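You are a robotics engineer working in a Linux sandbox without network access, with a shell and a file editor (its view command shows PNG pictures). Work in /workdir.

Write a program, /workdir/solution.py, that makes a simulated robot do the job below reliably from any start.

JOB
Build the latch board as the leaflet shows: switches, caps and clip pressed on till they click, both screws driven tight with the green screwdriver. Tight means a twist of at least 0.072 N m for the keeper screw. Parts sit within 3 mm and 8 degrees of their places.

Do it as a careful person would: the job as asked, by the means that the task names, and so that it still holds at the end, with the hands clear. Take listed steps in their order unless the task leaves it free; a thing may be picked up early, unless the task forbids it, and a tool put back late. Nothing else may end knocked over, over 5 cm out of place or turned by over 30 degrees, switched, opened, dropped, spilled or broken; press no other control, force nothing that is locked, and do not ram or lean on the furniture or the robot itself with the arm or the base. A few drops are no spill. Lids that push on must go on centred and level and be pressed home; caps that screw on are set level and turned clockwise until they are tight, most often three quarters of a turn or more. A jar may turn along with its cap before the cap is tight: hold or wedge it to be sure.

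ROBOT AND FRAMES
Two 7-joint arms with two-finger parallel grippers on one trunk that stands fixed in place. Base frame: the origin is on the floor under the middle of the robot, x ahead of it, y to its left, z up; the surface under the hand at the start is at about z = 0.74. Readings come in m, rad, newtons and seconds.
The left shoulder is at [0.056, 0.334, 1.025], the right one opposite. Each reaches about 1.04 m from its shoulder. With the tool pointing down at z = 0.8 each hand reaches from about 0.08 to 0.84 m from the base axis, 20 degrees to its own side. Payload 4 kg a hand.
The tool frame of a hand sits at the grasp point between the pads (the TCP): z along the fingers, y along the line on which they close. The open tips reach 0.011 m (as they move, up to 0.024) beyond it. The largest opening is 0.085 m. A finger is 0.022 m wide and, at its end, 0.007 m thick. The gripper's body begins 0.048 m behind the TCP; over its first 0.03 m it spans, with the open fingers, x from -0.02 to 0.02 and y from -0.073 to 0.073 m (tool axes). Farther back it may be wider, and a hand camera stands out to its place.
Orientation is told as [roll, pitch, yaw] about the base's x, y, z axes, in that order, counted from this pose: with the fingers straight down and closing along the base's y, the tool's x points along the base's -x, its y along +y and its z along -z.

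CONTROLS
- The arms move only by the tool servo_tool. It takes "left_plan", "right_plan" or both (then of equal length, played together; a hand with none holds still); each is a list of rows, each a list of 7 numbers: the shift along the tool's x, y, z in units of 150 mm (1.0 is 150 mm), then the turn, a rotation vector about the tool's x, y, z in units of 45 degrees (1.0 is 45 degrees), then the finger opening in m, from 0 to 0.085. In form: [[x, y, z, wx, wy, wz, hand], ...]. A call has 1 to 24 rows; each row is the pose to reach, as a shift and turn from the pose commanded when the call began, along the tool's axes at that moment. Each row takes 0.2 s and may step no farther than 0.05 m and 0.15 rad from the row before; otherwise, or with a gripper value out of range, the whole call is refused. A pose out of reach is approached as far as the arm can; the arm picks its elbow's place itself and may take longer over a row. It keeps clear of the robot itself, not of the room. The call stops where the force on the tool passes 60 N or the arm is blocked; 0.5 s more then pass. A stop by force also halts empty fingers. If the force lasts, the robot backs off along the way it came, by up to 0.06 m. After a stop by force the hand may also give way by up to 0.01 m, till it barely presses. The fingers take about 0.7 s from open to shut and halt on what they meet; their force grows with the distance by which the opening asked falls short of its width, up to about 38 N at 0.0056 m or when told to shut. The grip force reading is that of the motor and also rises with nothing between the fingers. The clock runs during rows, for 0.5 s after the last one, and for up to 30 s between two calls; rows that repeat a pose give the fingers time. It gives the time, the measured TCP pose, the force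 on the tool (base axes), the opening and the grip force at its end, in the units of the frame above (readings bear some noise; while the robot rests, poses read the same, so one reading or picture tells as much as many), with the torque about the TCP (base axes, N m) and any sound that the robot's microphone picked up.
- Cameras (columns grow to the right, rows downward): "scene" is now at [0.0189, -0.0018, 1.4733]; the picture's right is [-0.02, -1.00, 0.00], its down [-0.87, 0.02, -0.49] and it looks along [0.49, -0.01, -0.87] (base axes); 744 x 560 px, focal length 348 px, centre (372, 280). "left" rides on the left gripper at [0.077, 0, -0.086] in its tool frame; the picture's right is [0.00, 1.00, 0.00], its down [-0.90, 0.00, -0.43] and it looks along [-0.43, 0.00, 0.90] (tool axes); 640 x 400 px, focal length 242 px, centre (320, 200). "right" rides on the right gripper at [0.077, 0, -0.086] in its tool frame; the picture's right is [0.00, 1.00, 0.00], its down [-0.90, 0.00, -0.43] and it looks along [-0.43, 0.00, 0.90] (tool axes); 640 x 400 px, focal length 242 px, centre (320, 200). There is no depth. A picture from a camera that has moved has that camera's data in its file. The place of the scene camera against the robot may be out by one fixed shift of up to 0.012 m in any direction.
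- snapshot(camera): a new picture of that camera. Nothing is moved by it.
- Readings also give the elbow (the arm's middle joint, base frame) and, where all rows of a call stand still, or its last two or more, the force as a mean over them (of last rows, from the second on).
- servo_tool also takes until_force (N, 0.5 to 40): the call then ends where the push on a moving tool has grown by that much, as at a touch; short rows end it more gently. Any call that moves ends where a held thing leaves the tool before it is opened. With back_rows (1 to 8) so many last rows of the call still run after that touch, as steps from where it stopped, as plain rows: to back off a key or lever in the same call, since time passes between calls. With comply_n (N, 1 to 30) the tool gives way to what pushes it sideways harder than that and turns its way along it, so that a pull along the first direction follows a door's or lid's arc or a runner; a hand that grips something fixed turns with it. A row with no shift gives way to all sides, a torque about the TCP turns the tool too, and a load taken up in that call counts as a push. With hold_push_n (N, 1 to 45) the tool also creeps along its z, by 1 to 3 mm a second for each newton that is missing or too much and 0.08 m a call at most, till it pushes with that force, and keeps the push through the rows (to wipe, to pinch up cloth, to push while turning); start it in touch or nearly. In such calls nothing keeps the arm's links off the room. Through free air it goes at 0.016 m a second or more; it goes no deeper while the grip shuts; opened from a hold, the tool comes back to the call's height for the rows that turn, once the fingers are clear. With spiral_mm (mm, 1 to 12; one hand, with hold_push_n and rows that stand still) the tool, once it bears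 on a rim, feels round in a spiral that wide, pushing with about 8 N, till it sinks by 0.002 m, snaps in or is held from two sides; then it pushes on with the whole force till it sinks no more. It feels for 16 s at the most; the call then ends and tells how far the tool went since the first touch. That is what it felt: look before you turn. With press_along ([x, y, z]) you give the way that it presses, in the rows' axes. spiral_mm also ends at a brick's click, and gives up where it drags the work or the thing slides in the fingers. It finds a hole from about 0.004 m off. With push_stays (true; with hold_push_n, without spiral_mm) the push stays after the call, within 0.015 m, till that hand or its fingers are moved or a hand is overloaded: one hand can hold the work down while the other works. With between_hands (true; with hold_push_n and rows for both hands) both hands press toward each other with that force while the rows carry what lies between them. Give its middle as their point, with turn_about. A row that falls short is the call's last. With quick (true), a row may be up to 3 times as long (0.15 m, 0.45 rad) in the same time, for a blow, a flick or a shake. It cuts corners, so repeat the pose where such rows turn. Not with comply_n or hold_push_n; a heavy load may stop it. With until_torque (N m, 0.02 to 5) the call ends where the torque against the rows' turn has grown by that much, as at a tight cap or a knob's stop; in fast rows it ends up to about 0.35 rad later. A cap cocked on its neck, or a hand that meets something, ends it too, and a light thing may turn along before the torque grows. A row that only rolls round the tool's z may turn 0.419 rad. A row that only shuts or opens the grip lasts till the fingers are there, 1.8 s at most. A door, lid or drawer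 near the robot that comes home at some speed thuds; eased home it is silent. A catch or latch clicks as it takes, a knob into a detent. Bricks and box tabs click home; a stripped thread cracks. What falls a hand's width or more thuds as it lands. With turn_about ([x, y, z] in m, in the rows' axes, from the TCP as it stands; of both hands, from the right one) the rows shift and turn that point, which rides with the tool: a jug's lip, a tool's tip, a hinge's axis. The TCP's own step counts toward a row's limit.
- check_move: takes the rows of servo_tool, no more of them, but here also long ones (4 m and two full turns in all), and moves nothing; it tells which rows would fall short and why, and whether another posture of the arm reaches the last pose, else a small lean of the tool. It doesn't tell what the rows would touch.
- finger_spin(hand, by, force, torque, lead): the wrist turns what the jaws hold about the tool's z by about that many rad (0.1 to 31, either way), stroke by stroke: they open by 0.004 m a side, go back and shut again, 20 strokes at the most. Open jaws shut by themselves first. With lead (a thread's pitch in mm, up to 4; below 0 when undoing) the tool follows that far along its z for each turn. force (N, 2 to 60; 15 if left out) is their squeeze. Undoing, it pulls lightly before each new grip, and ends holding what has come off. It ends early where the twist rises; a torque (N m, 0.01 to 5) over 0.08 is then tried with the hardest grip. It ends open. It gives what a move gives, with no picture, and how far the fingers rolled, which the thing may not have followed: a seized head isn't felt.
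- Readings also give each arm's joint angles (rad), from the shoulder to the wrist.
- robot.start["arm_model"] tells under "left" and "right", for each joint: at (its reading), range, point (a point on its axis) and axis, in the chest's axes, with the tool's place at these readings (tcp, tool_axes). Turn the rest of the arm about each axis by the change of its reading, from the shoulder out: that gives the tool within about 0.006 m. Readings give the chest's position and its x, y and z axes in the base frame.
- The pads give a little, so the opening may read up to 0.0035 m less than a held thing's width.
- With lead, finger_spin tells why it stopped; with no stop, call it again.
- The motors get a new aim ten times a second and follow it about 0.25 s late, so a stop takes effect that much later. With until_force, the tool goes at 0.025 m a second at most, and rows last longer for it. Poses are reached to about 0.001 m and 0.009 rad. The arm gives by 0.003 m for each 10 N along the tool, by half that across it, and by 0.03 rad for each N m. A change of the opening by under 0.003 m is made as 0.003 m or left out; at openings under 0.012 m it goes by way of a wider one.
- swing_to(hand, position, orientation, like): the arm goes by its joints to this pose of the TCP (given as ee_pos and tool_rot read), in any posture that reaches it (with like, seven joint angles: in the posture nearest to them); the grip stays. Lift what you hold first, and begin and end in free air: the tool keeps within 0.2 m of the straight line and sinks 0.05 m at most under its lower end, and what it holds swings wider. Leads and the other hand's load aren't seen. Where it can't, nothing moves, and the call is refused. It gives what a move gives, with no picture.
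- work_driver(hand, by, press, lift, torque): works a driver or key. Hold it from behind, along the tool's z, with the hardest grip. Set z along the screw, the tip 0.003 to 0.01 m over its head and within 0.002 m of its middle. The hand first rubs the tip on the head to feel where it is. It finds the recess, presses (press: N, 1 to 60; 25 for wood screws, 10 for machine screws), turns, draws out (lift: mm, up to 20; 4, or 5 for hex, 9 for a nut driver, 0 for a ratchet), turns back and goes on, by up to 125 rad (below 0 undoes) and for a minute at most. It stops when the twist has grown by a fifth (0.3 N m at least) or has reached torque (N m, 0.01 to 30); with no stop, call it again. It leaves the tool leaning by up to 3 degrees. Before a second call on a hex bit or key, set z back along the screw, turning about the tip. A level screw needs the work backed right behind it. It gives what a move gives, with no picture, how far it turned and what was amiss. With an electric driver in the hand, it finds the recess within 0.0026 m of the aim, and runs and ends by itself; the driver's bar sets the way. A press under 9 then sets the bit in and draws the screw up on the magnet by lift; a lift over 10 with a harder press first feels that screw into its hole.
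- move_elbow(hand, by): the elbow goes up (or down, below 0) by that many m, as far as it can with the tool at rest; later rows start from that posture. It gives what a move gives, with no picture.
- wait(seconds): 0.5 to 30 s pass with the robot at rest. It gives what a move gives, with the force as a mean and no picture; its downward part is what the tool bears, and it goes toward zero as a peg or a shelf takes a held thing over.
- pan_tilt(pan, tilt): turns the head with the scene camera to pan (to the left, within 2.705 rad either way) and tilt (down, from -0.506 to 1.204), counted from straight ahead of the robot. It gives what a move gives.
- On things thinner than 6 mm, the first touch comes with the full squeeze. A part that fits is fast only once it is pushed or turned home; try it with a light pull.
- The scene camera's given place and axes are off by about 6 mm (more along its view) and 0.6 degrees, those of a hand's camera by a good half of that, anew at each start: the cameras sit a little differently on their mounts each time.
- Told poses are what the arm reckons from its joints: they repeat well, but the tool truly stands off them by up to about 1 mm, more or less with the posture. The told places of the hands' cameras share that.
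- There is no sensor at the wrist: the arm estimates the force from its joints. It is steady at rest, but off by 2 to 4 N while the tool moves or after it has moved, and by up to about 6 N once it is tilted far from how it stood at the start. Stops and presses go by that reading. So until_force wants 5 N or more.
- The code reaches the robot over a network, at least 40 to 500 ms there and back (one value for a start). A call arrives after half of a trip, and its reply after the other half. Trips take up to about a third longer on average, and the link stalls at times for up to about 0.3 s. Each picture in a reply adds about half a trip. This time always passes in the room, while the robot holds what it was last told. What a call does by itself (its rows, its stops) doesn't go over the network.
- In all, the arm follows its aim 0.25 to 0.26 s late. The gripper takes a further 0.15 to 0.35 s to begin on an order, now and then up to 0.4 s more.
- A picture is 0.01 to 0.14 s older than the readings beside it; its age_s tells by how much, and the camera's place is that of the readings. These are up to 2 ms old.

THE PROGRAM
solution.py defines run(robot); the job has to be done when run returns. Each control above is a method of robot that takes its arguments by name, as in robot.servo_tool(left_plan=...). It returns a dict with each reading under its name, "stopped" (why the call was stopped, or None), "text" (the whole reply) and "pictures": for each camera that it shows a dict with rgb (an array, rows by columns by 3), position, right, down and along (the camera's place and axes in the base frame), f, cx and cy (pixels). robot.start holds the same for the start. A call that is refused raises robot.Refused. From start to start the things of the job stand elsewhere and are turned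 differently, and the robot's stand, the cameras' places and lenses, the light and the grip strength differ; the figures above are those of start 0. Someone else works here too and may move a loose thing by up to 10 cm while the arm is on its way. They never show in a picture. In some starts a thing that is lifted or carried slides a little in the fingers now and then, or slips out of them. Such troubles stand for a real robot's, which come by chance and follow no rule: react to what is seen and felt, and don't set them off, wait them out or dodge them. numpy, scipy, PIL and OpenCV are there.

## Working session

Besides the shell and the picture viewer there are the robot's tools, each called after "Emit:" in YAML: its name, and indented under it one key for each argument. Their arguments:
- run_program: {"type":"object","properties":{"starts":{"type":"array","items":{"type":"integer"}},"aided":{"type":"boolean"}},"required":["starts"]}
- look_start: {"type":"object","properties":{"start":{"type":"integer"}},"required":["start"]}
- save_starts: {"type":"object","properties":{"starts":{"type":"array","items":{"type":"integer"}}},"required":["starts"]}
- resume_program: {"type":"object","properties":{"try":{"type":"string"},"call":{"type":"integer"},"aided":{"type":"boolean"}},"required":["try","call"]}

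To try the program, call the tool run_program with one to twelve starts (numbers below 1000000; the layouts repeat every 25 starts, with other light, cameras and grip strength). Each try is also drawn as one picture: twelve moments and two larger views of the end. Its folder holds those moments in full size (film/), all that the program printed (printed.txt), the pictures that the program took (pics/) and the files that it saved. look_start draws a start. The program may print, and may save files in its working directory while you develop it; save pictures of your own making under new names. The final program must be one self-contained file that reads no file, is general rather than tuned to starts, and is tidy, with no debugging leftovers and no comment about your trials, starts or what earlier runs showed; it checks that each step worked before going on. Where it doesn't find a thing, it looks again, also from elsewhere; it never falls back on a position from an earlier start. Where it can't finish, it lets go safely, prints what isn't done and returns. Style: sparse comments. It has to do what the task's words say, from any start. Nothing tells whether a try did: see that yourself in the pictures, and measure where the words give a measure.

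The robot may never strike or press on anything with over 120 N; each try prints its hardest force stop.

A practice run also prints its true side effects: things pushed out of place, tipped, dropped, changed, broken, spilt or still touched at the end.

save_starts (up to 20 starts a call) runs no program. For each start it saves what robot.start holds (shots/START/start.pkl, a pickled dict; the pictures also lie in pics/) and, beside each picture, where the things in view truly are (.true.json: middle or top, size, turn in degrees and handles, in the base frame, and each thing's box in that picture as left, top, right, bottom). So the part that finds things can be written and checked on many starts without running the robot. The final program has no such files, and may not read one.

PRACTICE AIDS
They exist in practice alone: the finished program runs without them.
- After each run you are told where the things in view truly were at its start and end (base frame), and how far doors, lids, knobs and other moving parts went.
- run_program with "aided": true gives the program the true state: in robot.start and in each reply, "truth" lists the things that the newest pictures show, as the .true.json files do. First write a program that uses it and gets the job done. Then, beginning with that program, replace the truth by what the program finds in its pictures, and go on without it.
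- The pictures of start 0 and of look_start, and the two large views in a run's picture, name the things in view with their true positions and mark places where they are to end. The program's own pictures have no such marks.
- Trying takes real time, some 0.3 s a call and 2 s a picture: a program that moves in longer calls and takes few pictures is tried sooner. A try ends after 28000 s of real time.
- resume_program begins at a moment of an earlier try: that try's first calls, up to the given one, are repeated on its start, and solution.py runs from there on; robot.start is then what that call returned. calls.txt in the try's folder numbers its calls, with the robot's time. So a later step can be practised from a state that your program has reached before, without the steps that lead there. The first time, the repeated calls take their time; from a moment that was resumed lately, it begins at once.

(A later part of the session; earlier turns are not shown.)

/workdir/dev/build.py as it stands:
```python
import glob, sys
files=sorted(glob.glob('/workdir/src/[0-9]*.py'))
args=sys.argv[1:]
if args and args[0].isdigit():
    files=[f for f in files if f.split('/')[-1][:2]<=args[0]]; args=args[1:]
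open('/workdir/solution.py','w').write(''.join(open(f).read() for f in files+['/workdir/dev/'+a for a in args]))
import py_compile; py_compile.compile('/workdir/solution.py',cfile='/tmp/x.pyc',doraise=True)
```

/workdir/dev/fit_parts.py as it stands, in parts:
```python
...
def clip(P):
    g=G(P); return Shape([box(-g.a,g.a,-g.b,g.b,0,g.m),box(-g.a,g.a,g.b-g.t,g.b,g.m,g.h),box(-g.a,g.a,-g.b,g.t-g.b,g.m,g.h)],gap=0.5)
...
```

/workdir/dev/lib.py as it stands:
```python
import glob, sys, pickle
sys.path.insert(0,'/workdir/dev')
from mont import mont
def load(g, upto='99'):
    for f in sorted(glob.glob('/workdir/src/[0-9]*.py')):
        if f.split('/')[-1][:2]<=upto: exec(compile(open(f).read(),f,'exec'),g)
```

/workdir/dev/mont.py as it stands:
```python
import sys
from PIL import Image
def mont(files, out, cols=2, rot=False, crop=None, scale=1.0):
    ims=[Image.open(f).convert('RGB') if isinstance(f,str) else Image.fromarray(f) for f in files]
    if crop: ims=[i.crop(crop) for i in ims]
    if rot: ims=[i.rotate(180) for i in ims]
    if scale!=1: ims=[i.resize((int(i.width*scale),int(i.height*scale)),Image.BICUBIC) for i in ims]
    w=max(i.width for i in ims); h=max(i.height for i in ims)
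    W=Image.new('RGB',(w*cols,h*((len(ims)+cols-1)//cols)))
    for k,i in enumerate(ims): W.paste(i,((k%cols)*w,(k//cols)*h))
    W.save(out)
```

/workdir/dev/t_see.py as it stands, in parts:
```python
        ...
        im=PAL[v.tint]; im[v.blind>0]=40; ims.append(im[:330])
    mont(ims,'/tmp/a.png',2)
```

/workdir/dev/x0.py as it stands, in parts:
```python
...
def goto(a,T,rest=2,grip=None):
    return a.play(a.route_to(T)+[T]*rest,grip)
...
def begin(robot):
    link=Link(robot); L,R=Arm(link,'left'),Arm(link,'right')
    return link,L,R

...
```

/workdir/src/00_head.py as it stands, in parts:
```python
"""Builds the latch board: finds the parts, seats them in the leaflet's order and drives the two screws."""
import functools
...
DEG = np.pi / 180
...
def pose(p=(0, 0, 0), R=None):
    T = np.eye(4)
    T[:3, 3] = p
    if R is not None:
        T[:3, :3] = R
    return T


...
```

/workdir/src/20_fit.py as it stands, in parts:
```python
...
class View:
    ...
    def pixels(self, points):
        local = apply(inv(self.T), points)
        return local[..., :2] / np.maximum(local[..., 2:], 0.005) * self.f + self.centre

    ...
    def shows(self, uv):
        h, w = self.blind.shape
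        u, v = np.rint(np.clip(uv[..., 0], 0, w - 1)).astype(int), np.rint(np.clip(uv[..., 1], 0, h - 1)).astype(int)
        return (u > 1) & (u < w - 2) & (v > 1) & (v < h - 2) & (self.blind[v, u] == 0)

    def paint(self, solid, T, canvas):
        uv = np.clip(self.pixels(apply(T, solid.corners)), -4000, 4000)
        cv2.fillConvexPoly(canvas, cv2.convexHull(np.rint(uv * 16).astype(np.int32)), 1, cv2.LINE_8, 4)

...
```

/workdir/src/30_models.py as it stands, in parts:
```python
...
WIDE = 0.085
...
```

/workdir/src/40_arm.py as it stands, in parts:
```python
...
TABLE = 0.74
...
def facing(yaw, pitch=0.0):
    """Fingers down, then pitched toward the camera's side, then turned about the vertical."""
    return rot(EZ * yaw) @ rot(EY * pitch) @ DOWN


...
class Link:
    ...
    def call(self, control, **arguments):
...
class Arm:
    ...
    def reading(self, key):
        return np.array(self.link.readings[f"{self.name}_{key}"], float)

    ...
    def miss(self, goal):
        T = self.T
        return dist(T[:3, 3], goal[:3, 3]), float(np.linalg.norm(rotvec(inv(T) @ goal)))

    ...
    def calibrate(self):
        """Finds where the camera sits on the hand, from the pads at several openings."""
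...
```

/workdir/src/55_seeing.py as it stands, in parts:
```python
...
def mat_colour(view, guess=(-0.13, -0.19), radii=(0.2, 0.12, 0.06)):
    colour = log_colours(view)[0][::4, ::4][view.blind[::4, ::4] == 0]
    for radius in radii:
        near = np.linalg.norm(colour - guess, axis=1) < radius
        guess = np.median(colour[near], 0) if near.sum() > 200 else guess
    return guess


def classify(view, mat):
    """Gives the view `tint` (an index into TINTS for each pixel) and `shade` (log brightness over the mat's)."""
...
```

Emit:
resume_program:
  try: "011_start0"
  call: 109
  aided: true

```text
start 0: the program ran to its end; ended at 334 s after 63 calls; force stops 0; side effects: lb driver is still touched; picture: runs/017_start0/film.png
truly, at the start (base frame, m): cam lever middle [0.417, 0.224, 0.744], turned -12.0 degrees; cam lever middle [0.852, 0.365, 0.744], turned 9.0 degrees; latch slide middle [0.542, 0.4, 0.744], turned -166.0 degrees; return spring middle [0.716, -0.169, 0.745], turned 4.0 degrees; keeper bar middle [0.787, -0.095, 0.744], turned 89.0 degrees; black microswitch middle [0.759, 0.267, 0.745], turned -128.0 degrees; red microswitch middle [0.682, 0.264, 0.745], turned 154.0 degrees; grey microswitch middle [0.617, 0.299, 0.745], turned -178.0 degrees; push cap middle [0.745, -0.017, 0.745], turned 166.0 degrees; push cap middle [0.608, 0.245, 0.745], turned 118.0 degrees; push cap middle [0.541, 0.039, 0.745], turned 137.0 degrees; push cap middle [0.508, 0.3, 0.745], turned 147.0 degrees; wire clip middle [0.753, -0.236, 0.747], turned 153.0 degrees; keeper screw middle [0.472, 0.086, 0.743], turned 158.0 degrees; keeper screw middle [0.528, 0.093, 0.743], turned 16.0 degrees; screw rest middle [0.605, -0.145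, 0.749], turned -90.0 degrees
truly, at the end (base frame, m): cam lever middle [0.417, 0.224, 0.744], turned -12.0 degrees; cam lever middle [0.852, 0.365, 0.744], turned 9.0 degrees; latch slide middle [0.542, 0.4, 0.744], turned -166.0 degrees; return spring middle [0.716, -0.169, 0.745], turned 4.0 degrees; keeper bar middle [0.673, 0.069, 0.765], turned 89.0 degrees; black microswitch middle [0.759, 0.267, 0.745], turned -128.0 degrees; red microswitch middle [0.682, 0.264, 0.745], turned 154.0 degrees; grey microswitch middle [0.617, 0.299, 0.745], turned -178.0 degrees; push cap middle [0.745, -0.017, 0.745], turned 166.0 degrees; push cap middle [0.608, 0.245, 0.745], turned 118.0 degrees; push cap middle [0.541, 0.039, 0.745], turned 137.0 degrees; push cap middle [0.508, 0.3, 0.745], turned 147.0 degrees; wire clip middle [0.753, -0.236, 0.747], turned 153.0 degrees; keeper screw middle [0.673, -0.024, 0.768], turned 123.0 degrees; keeper screw middle [0.673, 0.164, 0.767], turned 164.0 degrees; green screwdriver middle [0.668, 0.17, 0.87], turned -1.0 degrees
, 0.768], 93.0, 0)] 
[ 0.1   0.7  -0.31  1.22  0.24  1.09 -0.24] [ 0.15 -0.04 -0.99]
touch 193 [ 0.88 -0.68  0.86] F [ 1.2 -0.4 -0.3] Mz -0.01 q [-0.31 -0.24] [([0.674, 0.165, 0.768], 92.0, 0)] stopped in row 6 (left hand): the force on the tool changed by as much as was asked; 
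roll 200 [ 2.12 -0.08  0.05] F [-1.5  2.1  6.3] Mz 0.02 q [-0.96  2.56] [([0.674, 0.165, 0.767], -90.0, 0)] 
roll 207 [ 2.8  -6.67 -5.04] F [ 0.5 -1.6  1.3] Mz -0.08 q [-1.22  2.46] [([0.672, 0.165, 0.767], -92.0, 0)] 
roll 215 [ 2.12 -4.29 -4.63] F [ 0.9 -2.8  2.2] Mz -0.15 q [-1.4   2.41] [([0.672, 0.165, 0.767], -94.0, 0)] 
roll 223 [ 3.78 -4.51 -4.34] F [ 3.  -2.4  4.5] Mz 0.0 q [-1.2   2.47] [([0.672, 0.165, 0.767], -97.0, 0)] 
roll 231 [ 3.72 -3.96 -4.52] F [-1.8 -1.7  1.6] Mz -0.02 q [-1.43  2.4 ] [([0.672, 0.165, 0.767], -99.0, 0)] 
roll 239 [ 4.53 -4.46 -4.3 ] F [ 0.5 -1.3  2.8] Mz -0.08 q [-1.21  2.46] [([0.672, 0.165, 0.767], -101.0, 0)] 
roll 247 [ 5.59 -5.28 -4.05] F [ 1.9 -1.7  2.8] Mz -0.04 q [-1.44  2.38] [([0.672, 0.165, 0.767], -104.0, 0)] 
roll 255 [ 5.48 -5.37 -4.59] F [ 1.9 -1.8  5.3] Mz 0.01 q [-1.17  2.48] [([0.672, 0.165, 0.767], -105.0, 0)] 
roll 263 [ 8.59 -2.64 -5.89] F [ 3.2 -2.   1.6] Mz -0.12 q [-1.4  2.4] [([0.672, 0.165, 0.767], -106.0, 0)] 
roll 271 [  5.77  -0.41 -10.05] F [ 0.9 -1.   0.2] Mz 0.04 q [-1.14  2.48] [([0.672, 0.164, 0.768], -51.0, 0)] 
roll 280 [  3.92   0.07 -11.15] F [ 2.2 -0.1 -0.8] Mz -0.1 q [-1.37  2.39] [([0.672, 0.164, 0.768], -21.0, 0)] 
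roll 288 [  3.86   0.48 -11.11] F [ 0.3 -0.6 -1.5] Mz -0.08 q [-1.18  2.46] [([0.672, 0.164, 0.767], -103.0, 0)] 
roll 295 [  3.03   0.19 -11.15] F [-0.8  1.  -1.6] Mz -0.11 q [-1.41  2.39] [([0.672, 0.164, 0.767], 164.0, 0)] 
roll 304 [  3.22  -1.08 -11.  ] F [ 0.1  1.5 -2.5] Mz -0.05 q [-1.19  2.46] [([0.673, 0.164, 0.767], 164.0, 0)] 
roll 312 [  3.69  -1.   -11.5 ] F [1.8 1.1 0.9] Mz -0.04 q [-1.42  2.38] [([0.673, 0.164, 0.767], 164.0, 0)] 
roll 320 [  3.29   0.2  -11.98] F [-1.3  0.4  0.6] Mz -0.03 q [-1.15  2.47] [([0.673, 0.164, 0.767], 164.0, 0)] 
roll 327 [  3.47  -0.07 -12.1 ] F [ 0.9  2.4 -1.8] Mz -0.15 q [-1.38  2.39] [([0.673, 0.164, 0.767], 164.0, 0)] 
more 329 [  5.65  -0.61 -26.69] F [ 0.7  1.9 -0.9] Mz -0.08 q [-1.38  2.53] [([0.673, 0.164, 0.767], 164.0, 0)] 
ease 331 [  5.24  -1.52 -26.78] F [ 0.6  1.8 -0.6] Mz -0.13 q [-1.37  2.48] [([0.673, 0.164, 0.767], 164.0, 0)] 
lift 333 [ 5.4  -0.51 -6.88] F [1.4 0.7 0.5] Mz 0.01 q [-1.38  2.5 ] [([0.673, 0.164, 0.767], 164.0, 0)]
```

```bash
cd /workdir; cat > dev/s1.py <<'E'

def run(robot):
    link,L,R=begin(robot); out=dict(start={k:v for k,v in robot.start.items() if k not in('pictures',)},scene=robot.start['pictures']['scene'],views=[],truth=list(robot.start.get('truth',[])),q=[])
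    for a in (L,R):
        goto(a,pose([0.41,0.36*a.side,0.904],facing(0)))
        out[a.name]=(a.calibrate(),a.mount)
    for a in (L,R):
        for x,y in ((0.41,0.36),(0.56,0.36),(0.70,0.36),(0.70,0.12),(0.56,0.12),(0.41,0.12)):
            T=pose([x,y*a.side,0.904],facing(0,-8*DEG*(x>0.6)))
            goto(a,T,grip=WIDE); pic=link.call('snapshot',camera=a.name)['pictures'][a.name]
            out['views'].append(dict(arm=a.name,T=a.T,w=a.opening,pic=pic,q=a.reading('joint angles'),miss=a.miss(T))); out['truth']+=link.readings.get('truth',[])
        goto(a,pose([0.32,0.45*a.side,0.95],facing(0)))
    pickle.dump(out,open('survey.pkl','wb')); print(round(out['left'][0],2),round(out['right'][0],2))
E
python dev/build.py 55 x0.py s1.py
```

```text
(no output)
```

Emit:
run_program:
  starts: [25,26,27,28,29,30,31,32,33,34,35,36]
  aided: true

```text
start 25: the program ran to its end; ended at 69 s after 46 calls; force stops 0; side effects: none; picture: runs/018_start25/film.png
truly, at the start (base frame, m): cam lever middle [0.417, 0.224, 0.744], turned -12.0 degrees; cam lever middle [0.852, 0.365, 0.744], turned 9.0 degrees; latch slide middle [0.542, 0.399, 0.744], turned -166.0 degrees; return spring middle [0.716, -0.169, 0.745], turned 4.0 degrees; keeper bar middle [0.787, -0.095, 0.744], turned 89.0 degrees; black microswitch middle [0.759, 0.267, 0.745], turned -128.0 degrees; red microswitch middle [0.682, 0.264, 0.745], turned 154.0 degrees; grey microswitch middle [0.617, 0.299, 0.745], turned -178.0 degrees; push cap middle [0.745, -0.017, 0.745], turned 166.0 degrees; push cap middle [0.609, 0.245, 0.745], turned 117.0 degrees; push cap middle [0.541, 0.039, 0.745], turned 137.0 degrees; push cap middle [0.508, 0.3, 0.745], turned 147.0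 degrees; wire clip middle [0.753, -0.236, 0.747], turned 153.0 degrees; keeper screw middle [0.472, 0.086, 0.743], turned 158.0 degrees; keeper screw middle [0.528, 0.093, 0.743], turned 16.0 degrees; green screwdriver middle [0.428, -0.024, 0.755], turned 93.0 degrees
truly, at the end (base frame, m): cam lever middle [0.417, 0.224, 0.744], turned -12.0 degrees; cam lever middle [0.852, 0.365, 0.744], turned 9.0 degrees; latch slide middle [0.542, 0.399, 0.744], turned -166.0 degrees; keeper bar middle [0.787, -0.095, 0.744], turned 89.0 degrees; black microswitch middle [0.759, 0.267, 0.745], turned -128.0 degrees; red microswitch middle [0.682, 0.264, 0.745], turned 154.0 degrees; grey microswitch middle [0.617, 0.299, 0.745], turned -178.0 degrees; push cap middle [0.745, -0.017, 0.745], turned 166.0 degrees; push cap middle [0.609, 0.245, 0.745], turned 117.0 degrees; push cap middle [0.541, 0.039, 0.745], turned 137.0 degrees; push cap middle [0.508, 0.3, 0.745], turned 147.0 degrees; wire clip middle [0.753, -0.236, 0.747], turned 153.0 degrees; keeper screw middle [0.472, 0.086, 0.743], turned 158.0 degrees; keeper screw middle [0.528, 0.093, 0.743], turned 16.0 degrees; two keycap middle [0.545, 0.484, 0.746], turned -87.0 degrees; start keycap middle [0.545, 0.542, 0.746], turned -94.0 degrees
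0.84 0.87

start 26: the program ran to its end; ended at 70 s after 46 calls; force stops 0; side effects: none; picture: runs/018_start26/film.png
truly, at the start (base frame, m): cam lever middle [0.562, 0.176, 0.744], turned 80.0 degrees; cam lever middle [0.64, 0.053, 0.744], turned -19.0 degrees; latch slide middle [0.514, 0.029, 0.744], turned -158.0 degrees; return spring middle [0.647, -0.424, 0.745], turned 148.0 degrees; keeper bar middle [0.765, -0.359, 0.744], turned -68.0 degrees; black microswitch middle [0.777, 0.029, 0.745], turned -101.0 degrees; red microswitch middle [0.512, -0.097, 0.745], turned -133.0 degrees; grey microswitch middle [0.429, 0.17, 0.745], turned -59.0 degrees; push cap middle [0.687, 0.068, 0.745], turned 89.0 degrees; push cap middle [0.753, -0.138, 0.745], turned 103.0 degrees; push cap middle [0.552, -0.327, 0.745], turned -173.0 degrees; wire clip middle [0.734, 0.085, 0.747], turned -88.0 degrees; keeper screw middle [0.717, -0.385, 0.743], turned -101.0 degrees; keeper screw middle [0.618, 0.003, 0.747], turned 83.0 degrees; green screwdriver middle [0.476, -0.252, 0.755], turned 96.0 degrees; screw rest middle [0.605, -0.345, 0.749], turned -90.0 degrees
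truly, at the end (base frame, m): cam lever middle [0.562, 0.176, 0.744], turned 80.0 degrees; cam lever middle [0.64, 0.053, 0.744], turned -19.0 degrees; latch slide middle [0.514, 0.029, 0.744], turned -158.0 degrees; return spring middle [0.647, -0.424, 0.745], turned 148.0 degrees; keeper bar middle [0.765, -0.359, 0.744], turned -68.0 degrees; black microswitch middle [0.777, 0.029, 0.745], turned -101.0 degrees; red microswitch middle [0.512, -0.097, 0.745], turned -133.0 degrees; grey microswitch middle [0.429, 0.17, 0.745], turned -59.0 degrees; push cap middle [0.687, 0.068, 0.745], turned 89.0 degrees; push cap middle [0.783, -0.089, 0.745], turned 148.0 degrees; push cap middle [0.552, -0.327, 0.745], turned -173.0 degrees; wire clip middle [0.734, 0.085, 0.747], turned -88.0 degrees; keeper screw middle [0.717, -0.385, 0.743], turned -101.0 degrees; keeper screw middle [0.618, 0.003, 0.747], turned 83.0 degrees; seven keycap middle [0.545, 0.4, 0.746], turned -101.0 degrees; green screwdriver middle [0.476, -0.252, 0.755], turned 96.0 degrees
0.84 0.77

start 27: the program ran to its end; ended at 64 s after 46 calls; force stops 0; side effects: none; picture: runs/018_start27/film.png
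truly, at the start (base frame, m): cam lever middle [0.563, 0.437, 0.744], turned -179.0 degrees; cam lever middle [0.742, 0.352, 0.744], turned -29.0 degrees; latch slide middle [0.487, 0.221, 0.744], turned -124.0 degrees; return spring middle [0.672, -0.157, 0.745], turned -37.0 degrees; keeper bar middle [0.751, -0.156, 0.744], turned 77.0 degrees; black microswitch middle [0.729, 0.206, 0.745], turned 176.0 degrees; red microswitch middle [0.764, 0.154, 0.745], turned 73.0 degrees; grey microswitch middle [0.66, 0.241, 0.745], turned -147.0 degrees; push cap middle [0.544, 0.019, 0.745], turned -77.0 degrees; push cap middle [0.758, 0.099, 0.745], turned -4.0 degrees; push cap middle [0.654, 0.308, 0.745], turned -74.0 degrees; push cap middle [0.741, 0.031, 0.745], turned 64.0 degrees; wire clip middle [0.538, -0.102, 0.747], turned 63.0 degrees; keeper screw middle [0.617, -0.296, 0.744], turned 28.0 degrees; keeper screw middle [0.785, 0.024, 0.743], turned -53.0 degrees; green screwdriver middle [0.454, -0.054, 0.755], turned 96.0 degrees
truly, at the end (base frame, m): cam lever middle [0.563, 0.437, 0.744], turned -179.0 degrees; cam lever middle [0.742, 0.352, 0.744], turned -29.0 degrees; latch slide middle [0.487, 0.221, 0.744], turned -124.0 degrees; keeper bar middle [0.751, -0.156, 0.744], turned 77.0 degrees; black microswitch middle [0.729, 0.206, 0.745], turned 176.0 degrees; red microswitch middle [0.764, 0.154, 0.745], turned 73.0 degrees; grey microswitch middle [0.66, 0.241, 0.745], turned -147.0 degrees; push cap middle [0.544, 0.019, 0.745], turned -77.0 degrees; push cap middle [0.758, 0.099, 0.745], turned -4.0 degrees; push cap middle [0.741, 0.031, 0.745], turned 64.0 degrees; wire clip middle [0.538, -0.102, 0.747], turned 63.0 degrees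; keeper screw middle [0.617, -0.296, 0.744], turned 28.0 degrees; two keycap middle [0.545, 0.484, 0.746], turned -87.0 degrees; start keycap middle [0.545, 0.542, 0.746], turned -94.0 degrees; seven keycap middle [0.545, 0.6, 0.746], turned -101.0 degrees; zero keycap middle [0.603, 0.484, 0.746], turned -89.0 degrees
0.83 0.76

start 28: the program ran to its end; ended at 64 s after 46 calls; force stops 0; side effects: none; picture: runs/018_start28/film.png
truly, at the start (base frame, m): cam lever middle [0.624, 0.275, 0.744], turned 178.0 degrees; cam lever middle [0.726, 0.312, 0.744], turned 80.0 degrees; latch slide middle [0.499, 0.361, 0.744], turned 53.0 degrees; return spring middle [0.555, -0.061, 0.745], turned -20.0 degrees; keeper bar middle [0.667, -0.249, 0.744], turned -93.0 degrees; black microswitch middle [0.759, 0.222, 0.745], turned -101.0 degrees; red microswitch middle [0.518, 0.147, 0.745], turned -2.0 degrees; grey microswitch middle [0.756, 0.15, 0.745], turned -75.0 degrees; push cap middle [0.478, 0.197, 0.745], turned 97.0 degrees; push cap middle [0.543, 0.202, 0.745], turned 30.0 degrees; push cap middle [0.646, 0.232, 0.745], turned 143.0 degrees; push cap middle [0.717, 0.255, 0.745], turned 169.0 degrees; wire clip middle [0.72, -0.26, 0.747], turned -73.0 degrees; keeper screw middle [0.48, -0.024, 0.743], turned -150.0 degrees; screw rest middle [0.605, -0.145, 0.749], turned -90.0 degrees; two keycap middle [0.545, 0.484, 0.746], turned -87.0 degrees
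truly, at the end (base frame, m): cam lever middle [0.624, 0.275, 0.744], turned 178.0 degrees; cam lever middle [0.726, 0.312, 0.744], turned 80.0 degrees; latch slide middle [0.499, 0.361, 0.744], turned 53.0 degrees; return spring middle [0.555, -0.061, 0.745], turned -20.0 degrees; keeper bar middle [0.667, -0.249, 0.744], turned -93.0 degrees; black microswitch middle [0.759, 0.222, 0.745], turned -101.0 degrees; red microswitch middle [0.518, 0.147, 0.745], turned -2.0 degrees; grey microswitch middle [0.756, 0.15, 0.745], turned -75.0 degrees; push cap middle [0.478, 0.197, 0.745], turned 97.0 degrees; push cap middle [0.543, 0.202, 0.745], turned 30.0 degrees; push cap middle [0.646, 0.232, 0.745], turned 143.0 degrees; push cap middle [0.717, 0.255, 0.745], turned 169.0 degrees; wire clip middle [0.72, -0.26, 0.747], turned -73.0 degrees; keeper screw middle [0.752, -0.004, 0.743], turned 3.0 degrees; keeper screw middle [0.48, -0.024, 0.743], turned -150.0 degrees; two keycap middle [0.545, 0.484, 0.746], turned -87.0 degrees
0.85 0.85

start 29: the program ran to its end; ended at 71 s after 46 calls; force stops 0; side effects: none; picture: runs/018_start29/film.png
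truly, at the start (base frame, m): cam lever middle [0.76, 0.111, 0.744], turned -132.0 degrees; cam lever middle [0.6, 0.33, 0.744], turned -142.0 degrees; latch slide middle [0.528, 0.142, 0.744], turned -96.0 degrees; return spring middle [0.656, -0.125, 0.745], turned -137.0 degrees; keeper bar middle [0.769, -0.122, 0.744], turned -91.0 degrees; black microswitch middle [0.747, 0.035, 0.745], turned 124.0 degrees; red microswitch middle [0.475, 0.144, 0.745], turned -90.0 degrees; grey microswitch middle [0.46, 0.064, 0.745], turned -79.0 degrees; push cap middle [0.55, -0.009, 0.745], turned -80.0 degrees; push cap middle [0.653, 0.212, 0.745], turned -96.0 degrees; push cap middle [0.539, 0.282, 0.745], turned -77.0 degrees; push cap middle [0.491, -0.036, 0.745], turned -87.0 degrees; wire clip middle [0.358, 0.128, 0.747], turned -47.0 degrees; keeper screw middle [0.783, -0.077, 0.743], turned 1.0 degrees; keeper screw middle [0.634, -0.289, 0.743], turned 160.0 degrees; two keycap middle [0.545, 0.434, 0.746], turned -87.0 degrees
truly, at the end (base frame, m): cam lever middle [0.76, 0.111, 0.744], turned -132.0 degrees; cam lever middle [0.6, 0.33, 0.744], turned -142.0 degrees; latch slide middle [0.528, 0.142, 0.744], turned -96.0 degrees; keeper bar middle [0.769, -0.122, 0.744], turned -91.0 degrees; black microswitch middle [0.747, 0.035, 0.745], turned 124.0 degrees; red microswitch middle [0.475, 0.144, 0.745], turned -90.0 degrees; grey microswitch middle [0.46, 0.064, 0.745], turned -79.0 degrees; push cap middle [0.55, -0.009, 0.745], turned -80.0 degrees; push cap middle [0.653, 0.212, 0.745], turned -96.0 degrees; push cap middle [0.491, -0.036, 0.745], turned -87.0 degrees; wire clip middle [0.358, 0.128, 0.747], turned -47.0 degrees; keeper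 screw middle [0.634, -0.289, 0.743], turned 160.0 degrees; two keycap middle [0.545, 0.434, 0.746], turned -87.0 degrees; start keycap middle [0.545, 0.492, 0.746], turned -94.0 degrees; seven keycap middle [0.545, 0.55, 0.746], turned -101.0 degrees; zero keycap middle [0.603, 0.434, 0.746], turned -89.0 degrees
0.9 0.86

start 30: the program ran to its end; ended at 74 s after 46 calls; force stops 0; side effects: none; picture: runs/018_start30/film.png
truly, at the start (base frame, m): cam lever middle [0.394, 0.127, 0.744], turned -110.0 degrees; cam lever middle [0.846, 0.278, 0.744], turned 167.0 degrees; latch slide middle [0.381, 0.297, 0.744], turned -144.0 degrees; return spring middle [0.661, -0.295, 0.745], turned 18.0 degrees; keeper bar middle [0.767, -0.027, 0.744], turned 84.0 degrees; black microswitch middle [0.605, 0.269, 0.745], turned -91.0 degrees; red microswitch middle [0.49, 0.307, 0.745], turned 161.0 degrees; grey microswitch middle [0.535, 0.144, 0.745], turned -82.0 degrees; push cap middle [0.497, 0.253, 0.745], turned 87.0 degrees; push cap middle [0.561, 0.069, 0.745], turned -166.0 degrees; push cap middle [0.696, -0.156, 0.745], turned -33.0 degrees; push cap middle [0.547, -0.053, 0.745], turned 154.0 degrees; wire clip middle [0.513, 0.03, 0.747], turned -46.0 degrees; keeper screw middle [0.754, -0.165, 0.743], turned -101.0 degrees; keeper screw middle [0.722, -0.082, 0.743], turned 44.0 degrees; two keycap middle [0.545, 0.434, 0.746], turned -87.0 degrees
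truly, at the end (base frame, m): cam lever middle [0.394, 0.127, 0.744], turned -110.0 degrees; cam lever middle [0.846, 0.278, 0.744], turned 167.0 degrees; latch slide middle [0.381, 0.297, 0.744], turned -144.0 degrees; return spring middle [0.661, -0.295, 0.745], turned 18.0 degrees; keeper bar middle [0.767, -0.027, 0.744], turned 84.0 degrees; black microswitch middle [0.605, 0.269, 0.745], turned -91.0 degrees; red microswitch middle [0.49, 0.307, 0.745], turned 161.0 degrees; grey microswitch middle [0.535, 0.144, 0.745], turned -82.0 degrees; push cap middle [0.497, 0.253, 0.745], turned 87.0 degrees; push cap middle [0.561, 0.069, 0.745], turned -166.0 degrees; push cap middle [0.696, -0.156, 0.745], turned -33.0 degrees; push cap middle [0.547, -0.053, 0.745], turned 154.0 degrees; wire clip middle [0.513, 0.03, 0.747], turned -46.0 degrees; two keycap middle [0.545, 0.434, 0.746], turned -87.0 degrees; start keycap middle [0.545, 0.492, 0.746], turned -94.0 degrees; seven keycap middle [0.545, 0.55, 0.746], turned -101.0 degrees
0.89 0.8

start 31: the program ran to its end; ended at 78 s after 46 calls; force stops 0; side effects: none; picture: runs/018_start31/film.png
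truly, at the start (base frame, m): cam lever middle [0.52, -0.024, 0.744], turned 0.0 degrees; cam lever middle [0.619, 0.336, 0.744], turned 95.0 degrees; latch slide middle [0.617, 0.241, 0.744], turned 8.0 degrees; return spring middle [0.651, -0.271, 0.745], turned 15.0 degrees; keeper bar middle [0.739, -0.113, 0.744], turned -79.0 degrees; black microswitch middle [0.438, 0.026, 0.745], turned 71.0 degrees; red microswitch middle [0.497, 0.227, 0.745], turned 83.0 degrees; grey microswitch middle [0.55, 0.131, 0.745], turned 103.0 degrees; push cap middle [0.766, 0.208, 0.745], turned 73.0 degrees; push cap middle [0.697, 0.169, 0.745], turned 155.0 degrees; push cap middle [0.537, -0.065, 0.745], turned -45.0 degrees; push cap middle [0.378, 0.074, 0.745], turned -112.0 degrees; wire clip middle [0.394, 0.01, 0.747], turned 29.0 degrees; keeper screw middle [0.378, -0.039, 0.743], turned -179.0 degrees; keeper screw middle [0.521, 0.069, 0.744], turned 144.0 degrees; green screwdriver middle [0.467, -0.233, 0.755], turned 113.0 degrees
truly, at the end (base frame, m): cam lever middle [0.52, -0.024, 0.744], turned 0.0 degrees; cam lever middle [0.619, 0.336, 0.744], turned 95.0 degrees; latch slide middle [0.617, 0.241, 0.744], turned 8.0 degrees; return spring middle [0.651, -0.271, 0.745], turned 15.0 degrees; keeper bar middle [0.739, -0.113, 0.744], turned -79.0 degrees; black microswitch middle [0.438, 0.026, 0.745], turned 71.0 degrees; red microswitch middle [0.497, 0.227, 0.745], turned 83.0 degrees; grey microswitch middle [0.55, 0.131, 0.745], turned 103.0 degrees; push cap middle [0.766, 0.208, 0.745], turned 73.0 degrees; push cap middle [0.697, 0.169, 0.745], turned 155.0 degrees; push cap middle [0.537, -0.065, 0.745], turned -45.0 degrees; push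 cap middle [0.378, 0.074, 0.745], turned -112.0 degrees; wire clip middle [0.394, 0.01, 0.747], turned 29.0 degrees; keeper screw middle [0.378, -0.039, 0.743], turned -179.0 degrees; keeper screw middle [0.521, 0.069, 0.744], turned 144.0 degrees; start keycap middle [0.545, 0.442, 0.746], turned -94.0 degrees
0.86 0.85

start 32: the program ran to its end; ended at 97 s after 47 calls; force stops 0; side effects: none; picture: runs/018_start32/film.png
truly, at the start (base frame, m): cam lever middle [0.432, 0.111, 0.744], turned -20.0 degrees; cam lever middle [0.747, 0.289, 0.744], turned 76.0 degrees; latch slide middle [0.673, 0.25, 0.744], turned 95.0 degrees; return spring middle [0.766, -0.288, 0.745], turned -116.0 degrees; keeper bar middle [0.812, -0.249, 0.744], turned 18.0 degrees; black microswitch middle [0.742, 0.194, 0.745], turned 64.0 degrees; red microswitch middle [0.592, 0.316, 0.745], turned -127.0 degrees; grey microswitch middle [0.829, 0.106, 0.745], turned 82.0 degrees; push cap middle [0.542, 0.043, 0.745], turned -85.0 degrees; push cap middle [0.816, -0.003, 0.745], turned 143.0 degrees; push cap middle [0.616, 0.072, 0.745], turned -138.0 degrees; push cap middle [0.571, 0.127, 0.745], turned -96.0 degrees; wire clip middle [0.581, 0.225, 0.747], turned -156.0 degrees; keeper screw middle [0.726, -0.185, 0.744], turned -180.0 degrees; keeper screw middle [0.62, -0.097, 0.743], turned -53.0 degrees; green screwdriver middle [0.53, -0.106, 0.755], turned 91.0 degrees
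truly, at the end (base frame, m): cam lever middle [0.432, 0.111, 0.744], turned -20.0 degrees; cam lever middle [0.747, 0.289, 0.744], turned 76.0 degrees; latch slide middle [0.673, 0.25, 0.744], turned 95.0 degrees; return spring middle [0.766, -0.288, 0.745], turned -116.0 degrees; keeper bar middle [0.812, -0.249, 0.744], turned 18.0 degrees; black microswitch middle [0.742, 0.194, 0.745], turned 64.0 degrees; red microswitch middle [0.592, 0.316, 0.745], turned -127.0 degrees; grey microswitch middle [0.829, 0.106, 0.745], turned 82.0 degrees; push cap middle [0.542, 0.043, 0.745], turned -85.0 degrees; push cap middle [0.616, 0.072, 0.745], turned -138.0 degrees; push cap middle [0.571, 0.127, 0.745], turned -96.0 degrees; wire clip middle [0.581, 0.225, 0.747], turned -156.0 degrees; two keycap middle [0.595, 0.434, 0.746], turned -87.0 degrees; start keycap middle [0.595, 0.492, 0.746], turned -94.0 degrees; seven keycap middle [0.595, 0.55, 0.746], turned -101.0 degrees; zero keycap middle [0.653, 0.434, 0.746], turned -89.0 degrees
0.89 0.87

start 33: the program ran to its end; ended at 86 s after 46 calls; force stops 0; side effects: none; picture: runs/018_start33/film.png
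truly, at the start (base frame, m): cam lever middle [0.683, 0.257, 0.744], turned -175.0 degrees; cam lever middle [0.82, 0.241, 0.744], turned 89.0 degrees; latch slide middle [0.42, -0.079, 0.744], turned -15.0 degrees; return spring middle [0.745, -0.167, 0.745], turned 142.0 degrees; keeper bar middle [0.754, 0.063, 0.744], turned 106.0 degrees; black microswitch middle [0.431, 0.042, 0.745], turned -1.0 degrees; red microswitch middle [0.631, 0.166, 0.745], turned -81.0 degrees; grey microswitch middle [0.699, 0.208, 0.745], turned -125.0 degrees; push cap middle [0.545, 0.212, 0.745], turned 29.0 degrees; push cap middle [0.77, -0.118, 0.745], turned 114.0 degrees; push cap middle [0.467, 0.172, 0.745], turned 35.0 degrees; push cap middle [0.672, -0.248, 0.745], turned -25.0 degrees; wire clip middle [0.728, -0.231, 0.747], turned 134.0 degrees; keeper screw middle [0.556, -0.142, 0.743], turned 19.0 degrees; keeper screw middle [0.754, -0.32, 0.743], turned -75.0 degrees; green screwdriver middle [0.497, -0.269, 0.755], turned 102.0 degrees
truly, at the end (base frame, m): cam lever middle [0.683, 0.257, 0.744], turned -175.0 degrees; cam lever middle [0.82, 0.241, 0.744], turned 89.0 degrees; latch slide middle [0.42, -0.079, 0.744], turned -15.0 degrees; keeper bar middle [0.754, 0.063, 0.744], turned 106.0 degrees; black microswitch middle [0.431, 0.042, 0.745], turned -1.0 degrees; red microswitch middle [0.631, 0.166, 0.745], turned -81.0 degrees; grey microswitch middle [0.699, 0.208, 0.745], turned -125.0 degrees; push cap middle [0.545, 0.212, 0.745], turned 29.0 degrees; push cap middle [0.467, 0.172, 0.745], turned 35.0 degrees; push cap middle [0.672, -0.248, 0.745], turned -25.0 degrees; wire clip middle [0.728, -0.231, 0.747], turned 134.0 degrees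; keeper screw middle [0.556, -0.142, 0.743], turned 19.0 degrees; start keycap middle [0.545, 0.442, 0.746], turned -94.0 degrees; seven keycap middle [0.545, 0.5, 0.746], turned -101.0 degrees; two keycap middle [0.545, 0.384, 0.746], turned -87.0 degrees; green screwdriver middle [0.497, -0.269, 0.755], turned 102.0 degrees
0.81 0.75

start 34: the program ran to its end; ended at 80 s after 46 calls; force stops 0; side effects: none; picture: runs/018_start34/film.png
truly, at the start (base frame, m): cam lever middle [0.531, 0.015, 0.744], turned -25.0 degrees; cam lever middle [0.733, 0.18, 0.744], turned 5.0 degrees; latch slide middle [0.536, 0.204, 0.744], turned 85.0 degrees; return spring middle [0.679, -0.3, 0.745], turned 12.0 degrees; keeper bar middle [0.739, -0.211, 0.744], turned -86.0 degrees; black microswitch middle [0.458, 0.01, 0.745], turned 127.0 degrees; red microswitch middle [0.538, 0.306, 0.745], turned -180.0 degrees; grey microswitch middle [0.766, 0.072, 0.745], turned -130.0 degrees; push cap middle [0.75, 0.133, 0.745], turned -5.0 degrees; push cap middle [0.685, 0.167, 0.745], turned -107.0 degrees; push cap middle [0.489, -0.251, 0.745], turned -50.0 degrees; push cap middle [0.588, -0.349, 0.745], turned 139.0 degrees; wire clip middle [0.418, 0.173, 0.747], turned 24.0 degrees; keeper screw middle [0.532, -0.253, 0.743], turned 22.0 degrees; keeper screw middle [0.529, -0.028, 0.743], turned 154.0 degrees; two keycap middle [0.545, 0.384, 0.746], turned -87.0 degrees
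truly, at the end (base frame, m): cam lever middle [0.531, 0.015, 0.744], turned -25.0 degrees; cam lever middle [0.733, 0.18, 0.744], turned 5.0 degrees; latch slide middle [0.536, 0.204, 0.744], turned 85.0 degrees; return spring middle [0.679, -0.3, 0.745], turned 12.0 degrees; keeper bar middle [0.739, -0.211, 0.744], turned -86.0 degrees; black microswitch middle [0.458, 0.01, 0.745], turned 127.0 degrees; red microswitch middle [0.538, 0.306, 0.745], turned -180.0 degrees; grey microswitch middle [0.766, 0.072, 0.745], turned -130.0 degrees; push cap middle [0.75, 0.133, 0.745], turned -5.0 degrees; push cap middle [0.685, 0.167, 0.745], turned -107.0 degrees; push cap middle [0.489, -0.251, 0.745], turned -50.0 degrees; push cap middle [0.588, -0.349, 0.745], turned 139.0 degrees; wire clip middle [0.418, 0.173, 0.747], turned 24.0 degrees; keeper screw middle [0.532, -0.253, 0.743], turned 22.0 degrees; keeper screw middle [0.529, -0.028, 0.743], turned 154.0 degrees; start keycap middle [0.545, 0.442, 0.746], turned -94.0 degrees
0.89 0.84

start 35: the program ran to its end; ended at 71 s after 46 calls; force stops 0; side effects: none; picture: runs/018_start35/film.png
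truly, at the start (base frame, m): cam lever middle [0.426, 0.29, 0.744], turned 150.0 degrees; cam lever middle [0.557, 0.301, 0.744], turned 48.0 degrees; latch slide middle [0.682, 0.177, 0.744], turned 140.0 degrees; return spring middle [0.694, -0.169, 0.745], turned -4.0 degrees; keeper bar middle [0.742, -0.115, 0.744], turned 84.0 degrees; black microswitch middle [0.794, 0.27, 0.745], turned 108.0 degrees; red microswitch middle [0.586, 0.228, 0.745], turned -113.0 degrees; grey microswitch middle [0.821, 0.199, 0.745], turned -123.0 degrees; push cap middle [0.515, 0.216, 0.745], turned 161.0 degrees; push cap middle [0.773, 0.131, 0.745], turned 2.0 degrees; push cap middle [0.527, 0.07, 0.745], turned -163.0 degrees; push cap middle [0.596, 0.165, 0.745], turned 87.0 degrees; wire clip middle [0.531, -0.243, 0.747], turned 91.0 degrees; keeper screw middle [0.417, -0.047, 0.743], turned 104.0 degrees; green screwdriver middle [0.473, -0.268, 0.755], turned 97.0 degrees; screw rest middle [0.605, -0.245, 0.749], turned -90.0 degrees
truly, at the end (base frame, m): cam lever middle [0.426, 0.29, 0.744], turned 150.0 degrees; cam lever middle [0.557, 0.301, 0.744], turned 48.0 degrees; latch slide middle [0.682, 0.177, 0.744], turned 140.0 degrees; keeper bar middle [0.742, -0.115, 0.744], turned 84.0 degrees; black microswitch middle [0.794, 0.27, 0.745], turned 108.0 degrees; red microswitch middle [0.586, 0.228, 0.745], turned -113.0 degrees; grey microswitch middle [0.821, 0.199, 0.745], turned -123.0 degrees; push cap middle [0.515, 0.216, 0.745], turned 161.0 degrees; push cap middle [0.527, 0.07, 0.745], turned -163.0 degrees; push cap middle [0.596, 0.165, 0.745], turned 87.0 degrees; wire clip middle [0.531, -0.243, 0.747], turned 91.0 degrees; keeper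 screw middle [0.417, -0.047, 0.743], turned 104.0 degrees; green screwdriver middle [0.473, -0.268, 0.755], turned 97.0 degrees; start keycap middle [0.545, 0.442, 0.746], turned -94.0 degrees; seven keycap middle [0.545, 0.5, 0.746], turned -101.0 degrees; two keycap middle [0.545, 0.384, 0.746], turned -87.0 degrees
0.89 0.77

start 36: the program ran to its end; ended at 72 s after 46 calls; force stops 0; side effects: none; picture: runs/018_start36/film.png
truly, at the start (base frame, m): cam lever middle [0.473, -0.029, 0.744], turned -83.0 degrees; cam lever middle [0.564, 0.035, 0.744], turned 151.0 degrees; latch slide middle [0.416, 0.037, 0.744], turned 92.0 degrees; return spring middle [0.542, -0.196, 0.745], turned 163.0 degrees; keeper bar middle [0.735, -0.356, 0.744], turned 87.0 degrees; black microswitch middle [0.75, -0.165, 0.745], turned 13.0 degrees; red microswitch middle [0.803, 0.184, 0.745], turned -100.0 degrees; grey microswitch middle [0.77, -0.101, 0.745], turned 18.0 degrees; push cap middle [0.513, -0.071, 0.745], turned -58.0 degrees; push cap middle [0.68, 0.078, 0.745], turned -36.0 degrees; push cap middle [0.529, 0.095, 0.745], turned -97.0 degrees; push cap middle [0.664, -0.36, 0.745], turned -160.0 degrees; wire clip middle [0.549, -0.024, 0.747], turned -90.0 degrees; keeper screw middle [0.521, -0.006, 0.743], turned 17.0 degrees; keeper screw middle [0.579, -0.459, 0.744], turned 164.0 degrees; two keycap middle [0.545, 0.284, 0.746], turned -87.0 degrees
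truly, at the end (base frame, m): cam lever middle [0.473, -0.029, 0.744], turned -83.0 degrees; cam lever middle [0.564, 0.035, 0.744], turned 151.0 degrees; latch slide middle [0.416, 0.037, 0.744], turned 92.0 degrees; return spring middle [0.542, -0.196, 0.745], turned 163.0 degrees; keeper bar middle [0.735, -0.356, 0.744], turned 87.0 degrees; black microswitch middle [0.75, -0.165, 0.745], turned 13.0 degrees; red microswitch middle [0.803, 0.184, 0.745], turned -100.0 degrees; grey microswitch middle [0.77, -0.101, 0.745], turned 18.0 degrees; push cap middle [0.513, -0.071, 0.745], turned -58.0 degrees; push cap middle [0.68, 0.078, 0.745], turned -36.0 degrees; push cap middle [0.529, 0.095, 0.745], turned -97.0 degrees; push cap middle [0.664, -0.36, 0.745], turned -160.0 degrees; wire clip middle [0.549, -0.024, 0.747], turned -90.0 degrees; keeper screw middle [0.521, -0.006, 0.743], turned 17.0 degrees; keeper screw middle [0.579, -0.459, 0.744], turned 164.0 degrees; green screwdriver middle [0.376, -0.236, 0.755], turned 87.0 degrees
0.83 0.82
```

```bash
cd /workdir; ls runs
```

```text
002_start0
003_start0
004_start0
005_start0
006_start0
007_start0
008_start0
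009_start0
010_start0
011_start0
012_start0
013_start0
014_start0
015_start0
016_start0
017_start0
018_start25
018_start26
018_start27
018_start28
018_start29
018_start30
018_start31
018_start32
018_start33
018_start34
018_start35
018_start36
```

```bash
cd /workdir; cat > dev/sv.py <<'E'
import sys; sys.path.insert(0,'/workdir/dev')
from lib import *
import glob
def survey_views(g,s):
    o=pickle.load(open(f'/workdir/runs/018_start{s+25}/survey.pkl','rb')); vs=[]
    for e in o['views']:
        v=g['View'](e['pic'],e['T']@o[e['arm']][1])
        for solid in g['gripper'](e['w']).solids[4:]: v.paint(solid,e['T'],v.blind)
        v.blind=g['cv2'].dilate(v.blind,g['np'].ones((3,3),'u1')); v.arm=e['arm']; vs.append(v)
    truth=[]
    for t in o['truth']:
        k=[i for i,u in enumerate(truth) if u['name']==t['name'] and g['dist'](u['centre'],t['centre'])<0.01]
        if not k: truth.append(t)
    return o,vs,truth
E
cat > /tmp/t.py <<'E'
import sys; sys.path.insert(0,'/workdir/dev')
from sv import *
load(globals(),'55')
np.set_printoptions(precision=2,suppress=True,linewidth=200)
ims=[]
for s in range(12):
    o,vs,truth=survey_views(globals(),s)
    print(s,[ (t['centre'][:2],t['yaw']) for t in truth if t['name']=='latch board'],np.round([e['miss'][0]*1000 for e in o['views']],1).max(), np.array([e['q'][2] for e in o['views']]), len(truth))
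    if s in (1,7,11,5):
        mat=mat_colour(vs[1])
        X,Y=np.meshgrid(np.arange(1.0,0.28,-0.002),np.arange(0.62,-0.62,-0.002),indexing='ij'); P=np.stack([X,Y,0*X+TABLE],-1)
        best=np.zeros(X.shape); rgb=np.zeros(X.shape+(3,),'u1'); free=np.zeros(X.shape,bool)
        for v in vs:
            classify(v,mat); uv=v.pixels(P); ok=v.shows(uv); w=ok/np.linalg.norm(P-v.eye,axis=-1); u=np.clip(np.rint(uv),0,[639,399]).astype(int)
            m=w>best; rgb[m]=v.rgb[u[...,1],u[...,0]][m]; best=np.maximum(best,w); free|=ok&~v.taken[u[...,1],u[...,0]]&(w>1/0.45)
        ims+= [rgb,np.repeat(free[...,None],3,2).astype('u1')*255]
mont(ims,'/tmp/a.png',2)
E
python /tmp/t.py
```

```text
0 [([0.645, 0.07], -90.0)] 1.2 [-1.19 -1.03 -0.95 -0.89 -0.98 -1.07 -0.64 -0.57 -0.54 -0.49 -0.52 -0.59] 26
1 [([0.645, -0.13], -90.0)] 1.2 [-0.64 -0.57 -0.54 -0.5  -0.53 -0.6  -1.21 -1.04 -0.99 -0.92 -1.   -1.08] 31
2 [([0.645, 0.07], -90.0)] 1.6 [-0.63 -0.56 -0.53 -0.48 -0.55 -0.62 -0.64 -0.58 -0.54 -0.5  -0.53 -0.6 ] 24
3 [([0.645, 0.07], -90.0)] 1.3 [-1.28 -1.11 -1.04 -0.99 -1.06 -1.16 -0.79 -0.7  -0.65 -0.6  -0.66 -0.74] 22
4 [([0.645, 0.02], -90.0)] 1.2 [-0.95 -0.83 -0.77 -0.7  -0.78 -0.86 -0.39 -0.56 -0.53 -0.48 -0.52 -0.6 ] 25
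5 [([0.645, 0.02], -90.0)] 1.5 [-0.64 -0.57 -0.54 -0.49 -0.53 -0.6  -0.58 -0.58 -0.54 -0.5  -0.54 -0.61] 24
6 [([0.645, -0.03], -90.0)] 1.2 [-0.65 -0.58 -0.55 -0.5  -0.53 -0.61 -0.98 -0.86 -0.8  -0.72 -0.81 -0.89] 25
7 [([0.695, 0.02], -90.0)] 1.2 [-0.39 -0.56 -0.53 -0.48 -0.52 -0.59 -0.64 -0.57 -0.54 -0.5  -0.56 -0.61] 26
8 [([0.645, -0.03], -90.0)] 1.1 [-0.39 -0.53 -0.5  -0.47 -0.5  -0.57 -0.87 -0.76 -0.71 -0.64 -0.71 -0.79] 27
9 [([0.645, -0.03], -90.0)] 1.3 [-0.43 -0.53 -0.51 -0.46 -0.5  -0.56 -0.61 -0.55 -0.52 -0.48 -0.51 -0.58] 24
10 [([0.645, -0.03], -90.0)] 1.9 [-0.42 -0.56 -0.53 -0.48 -0.53 -0.6  -0.83 -0.73 -0.68 -0.62 -0.68 -0.76] 26
11 [([0.645, -0.13], -90.0)] 1.3 [-0.68 -0.61 -0.57 -0.52 -0.56 -0.63 -1.23 -1.07 -1.01 -0.93 -1.02 -1.11] 27
```

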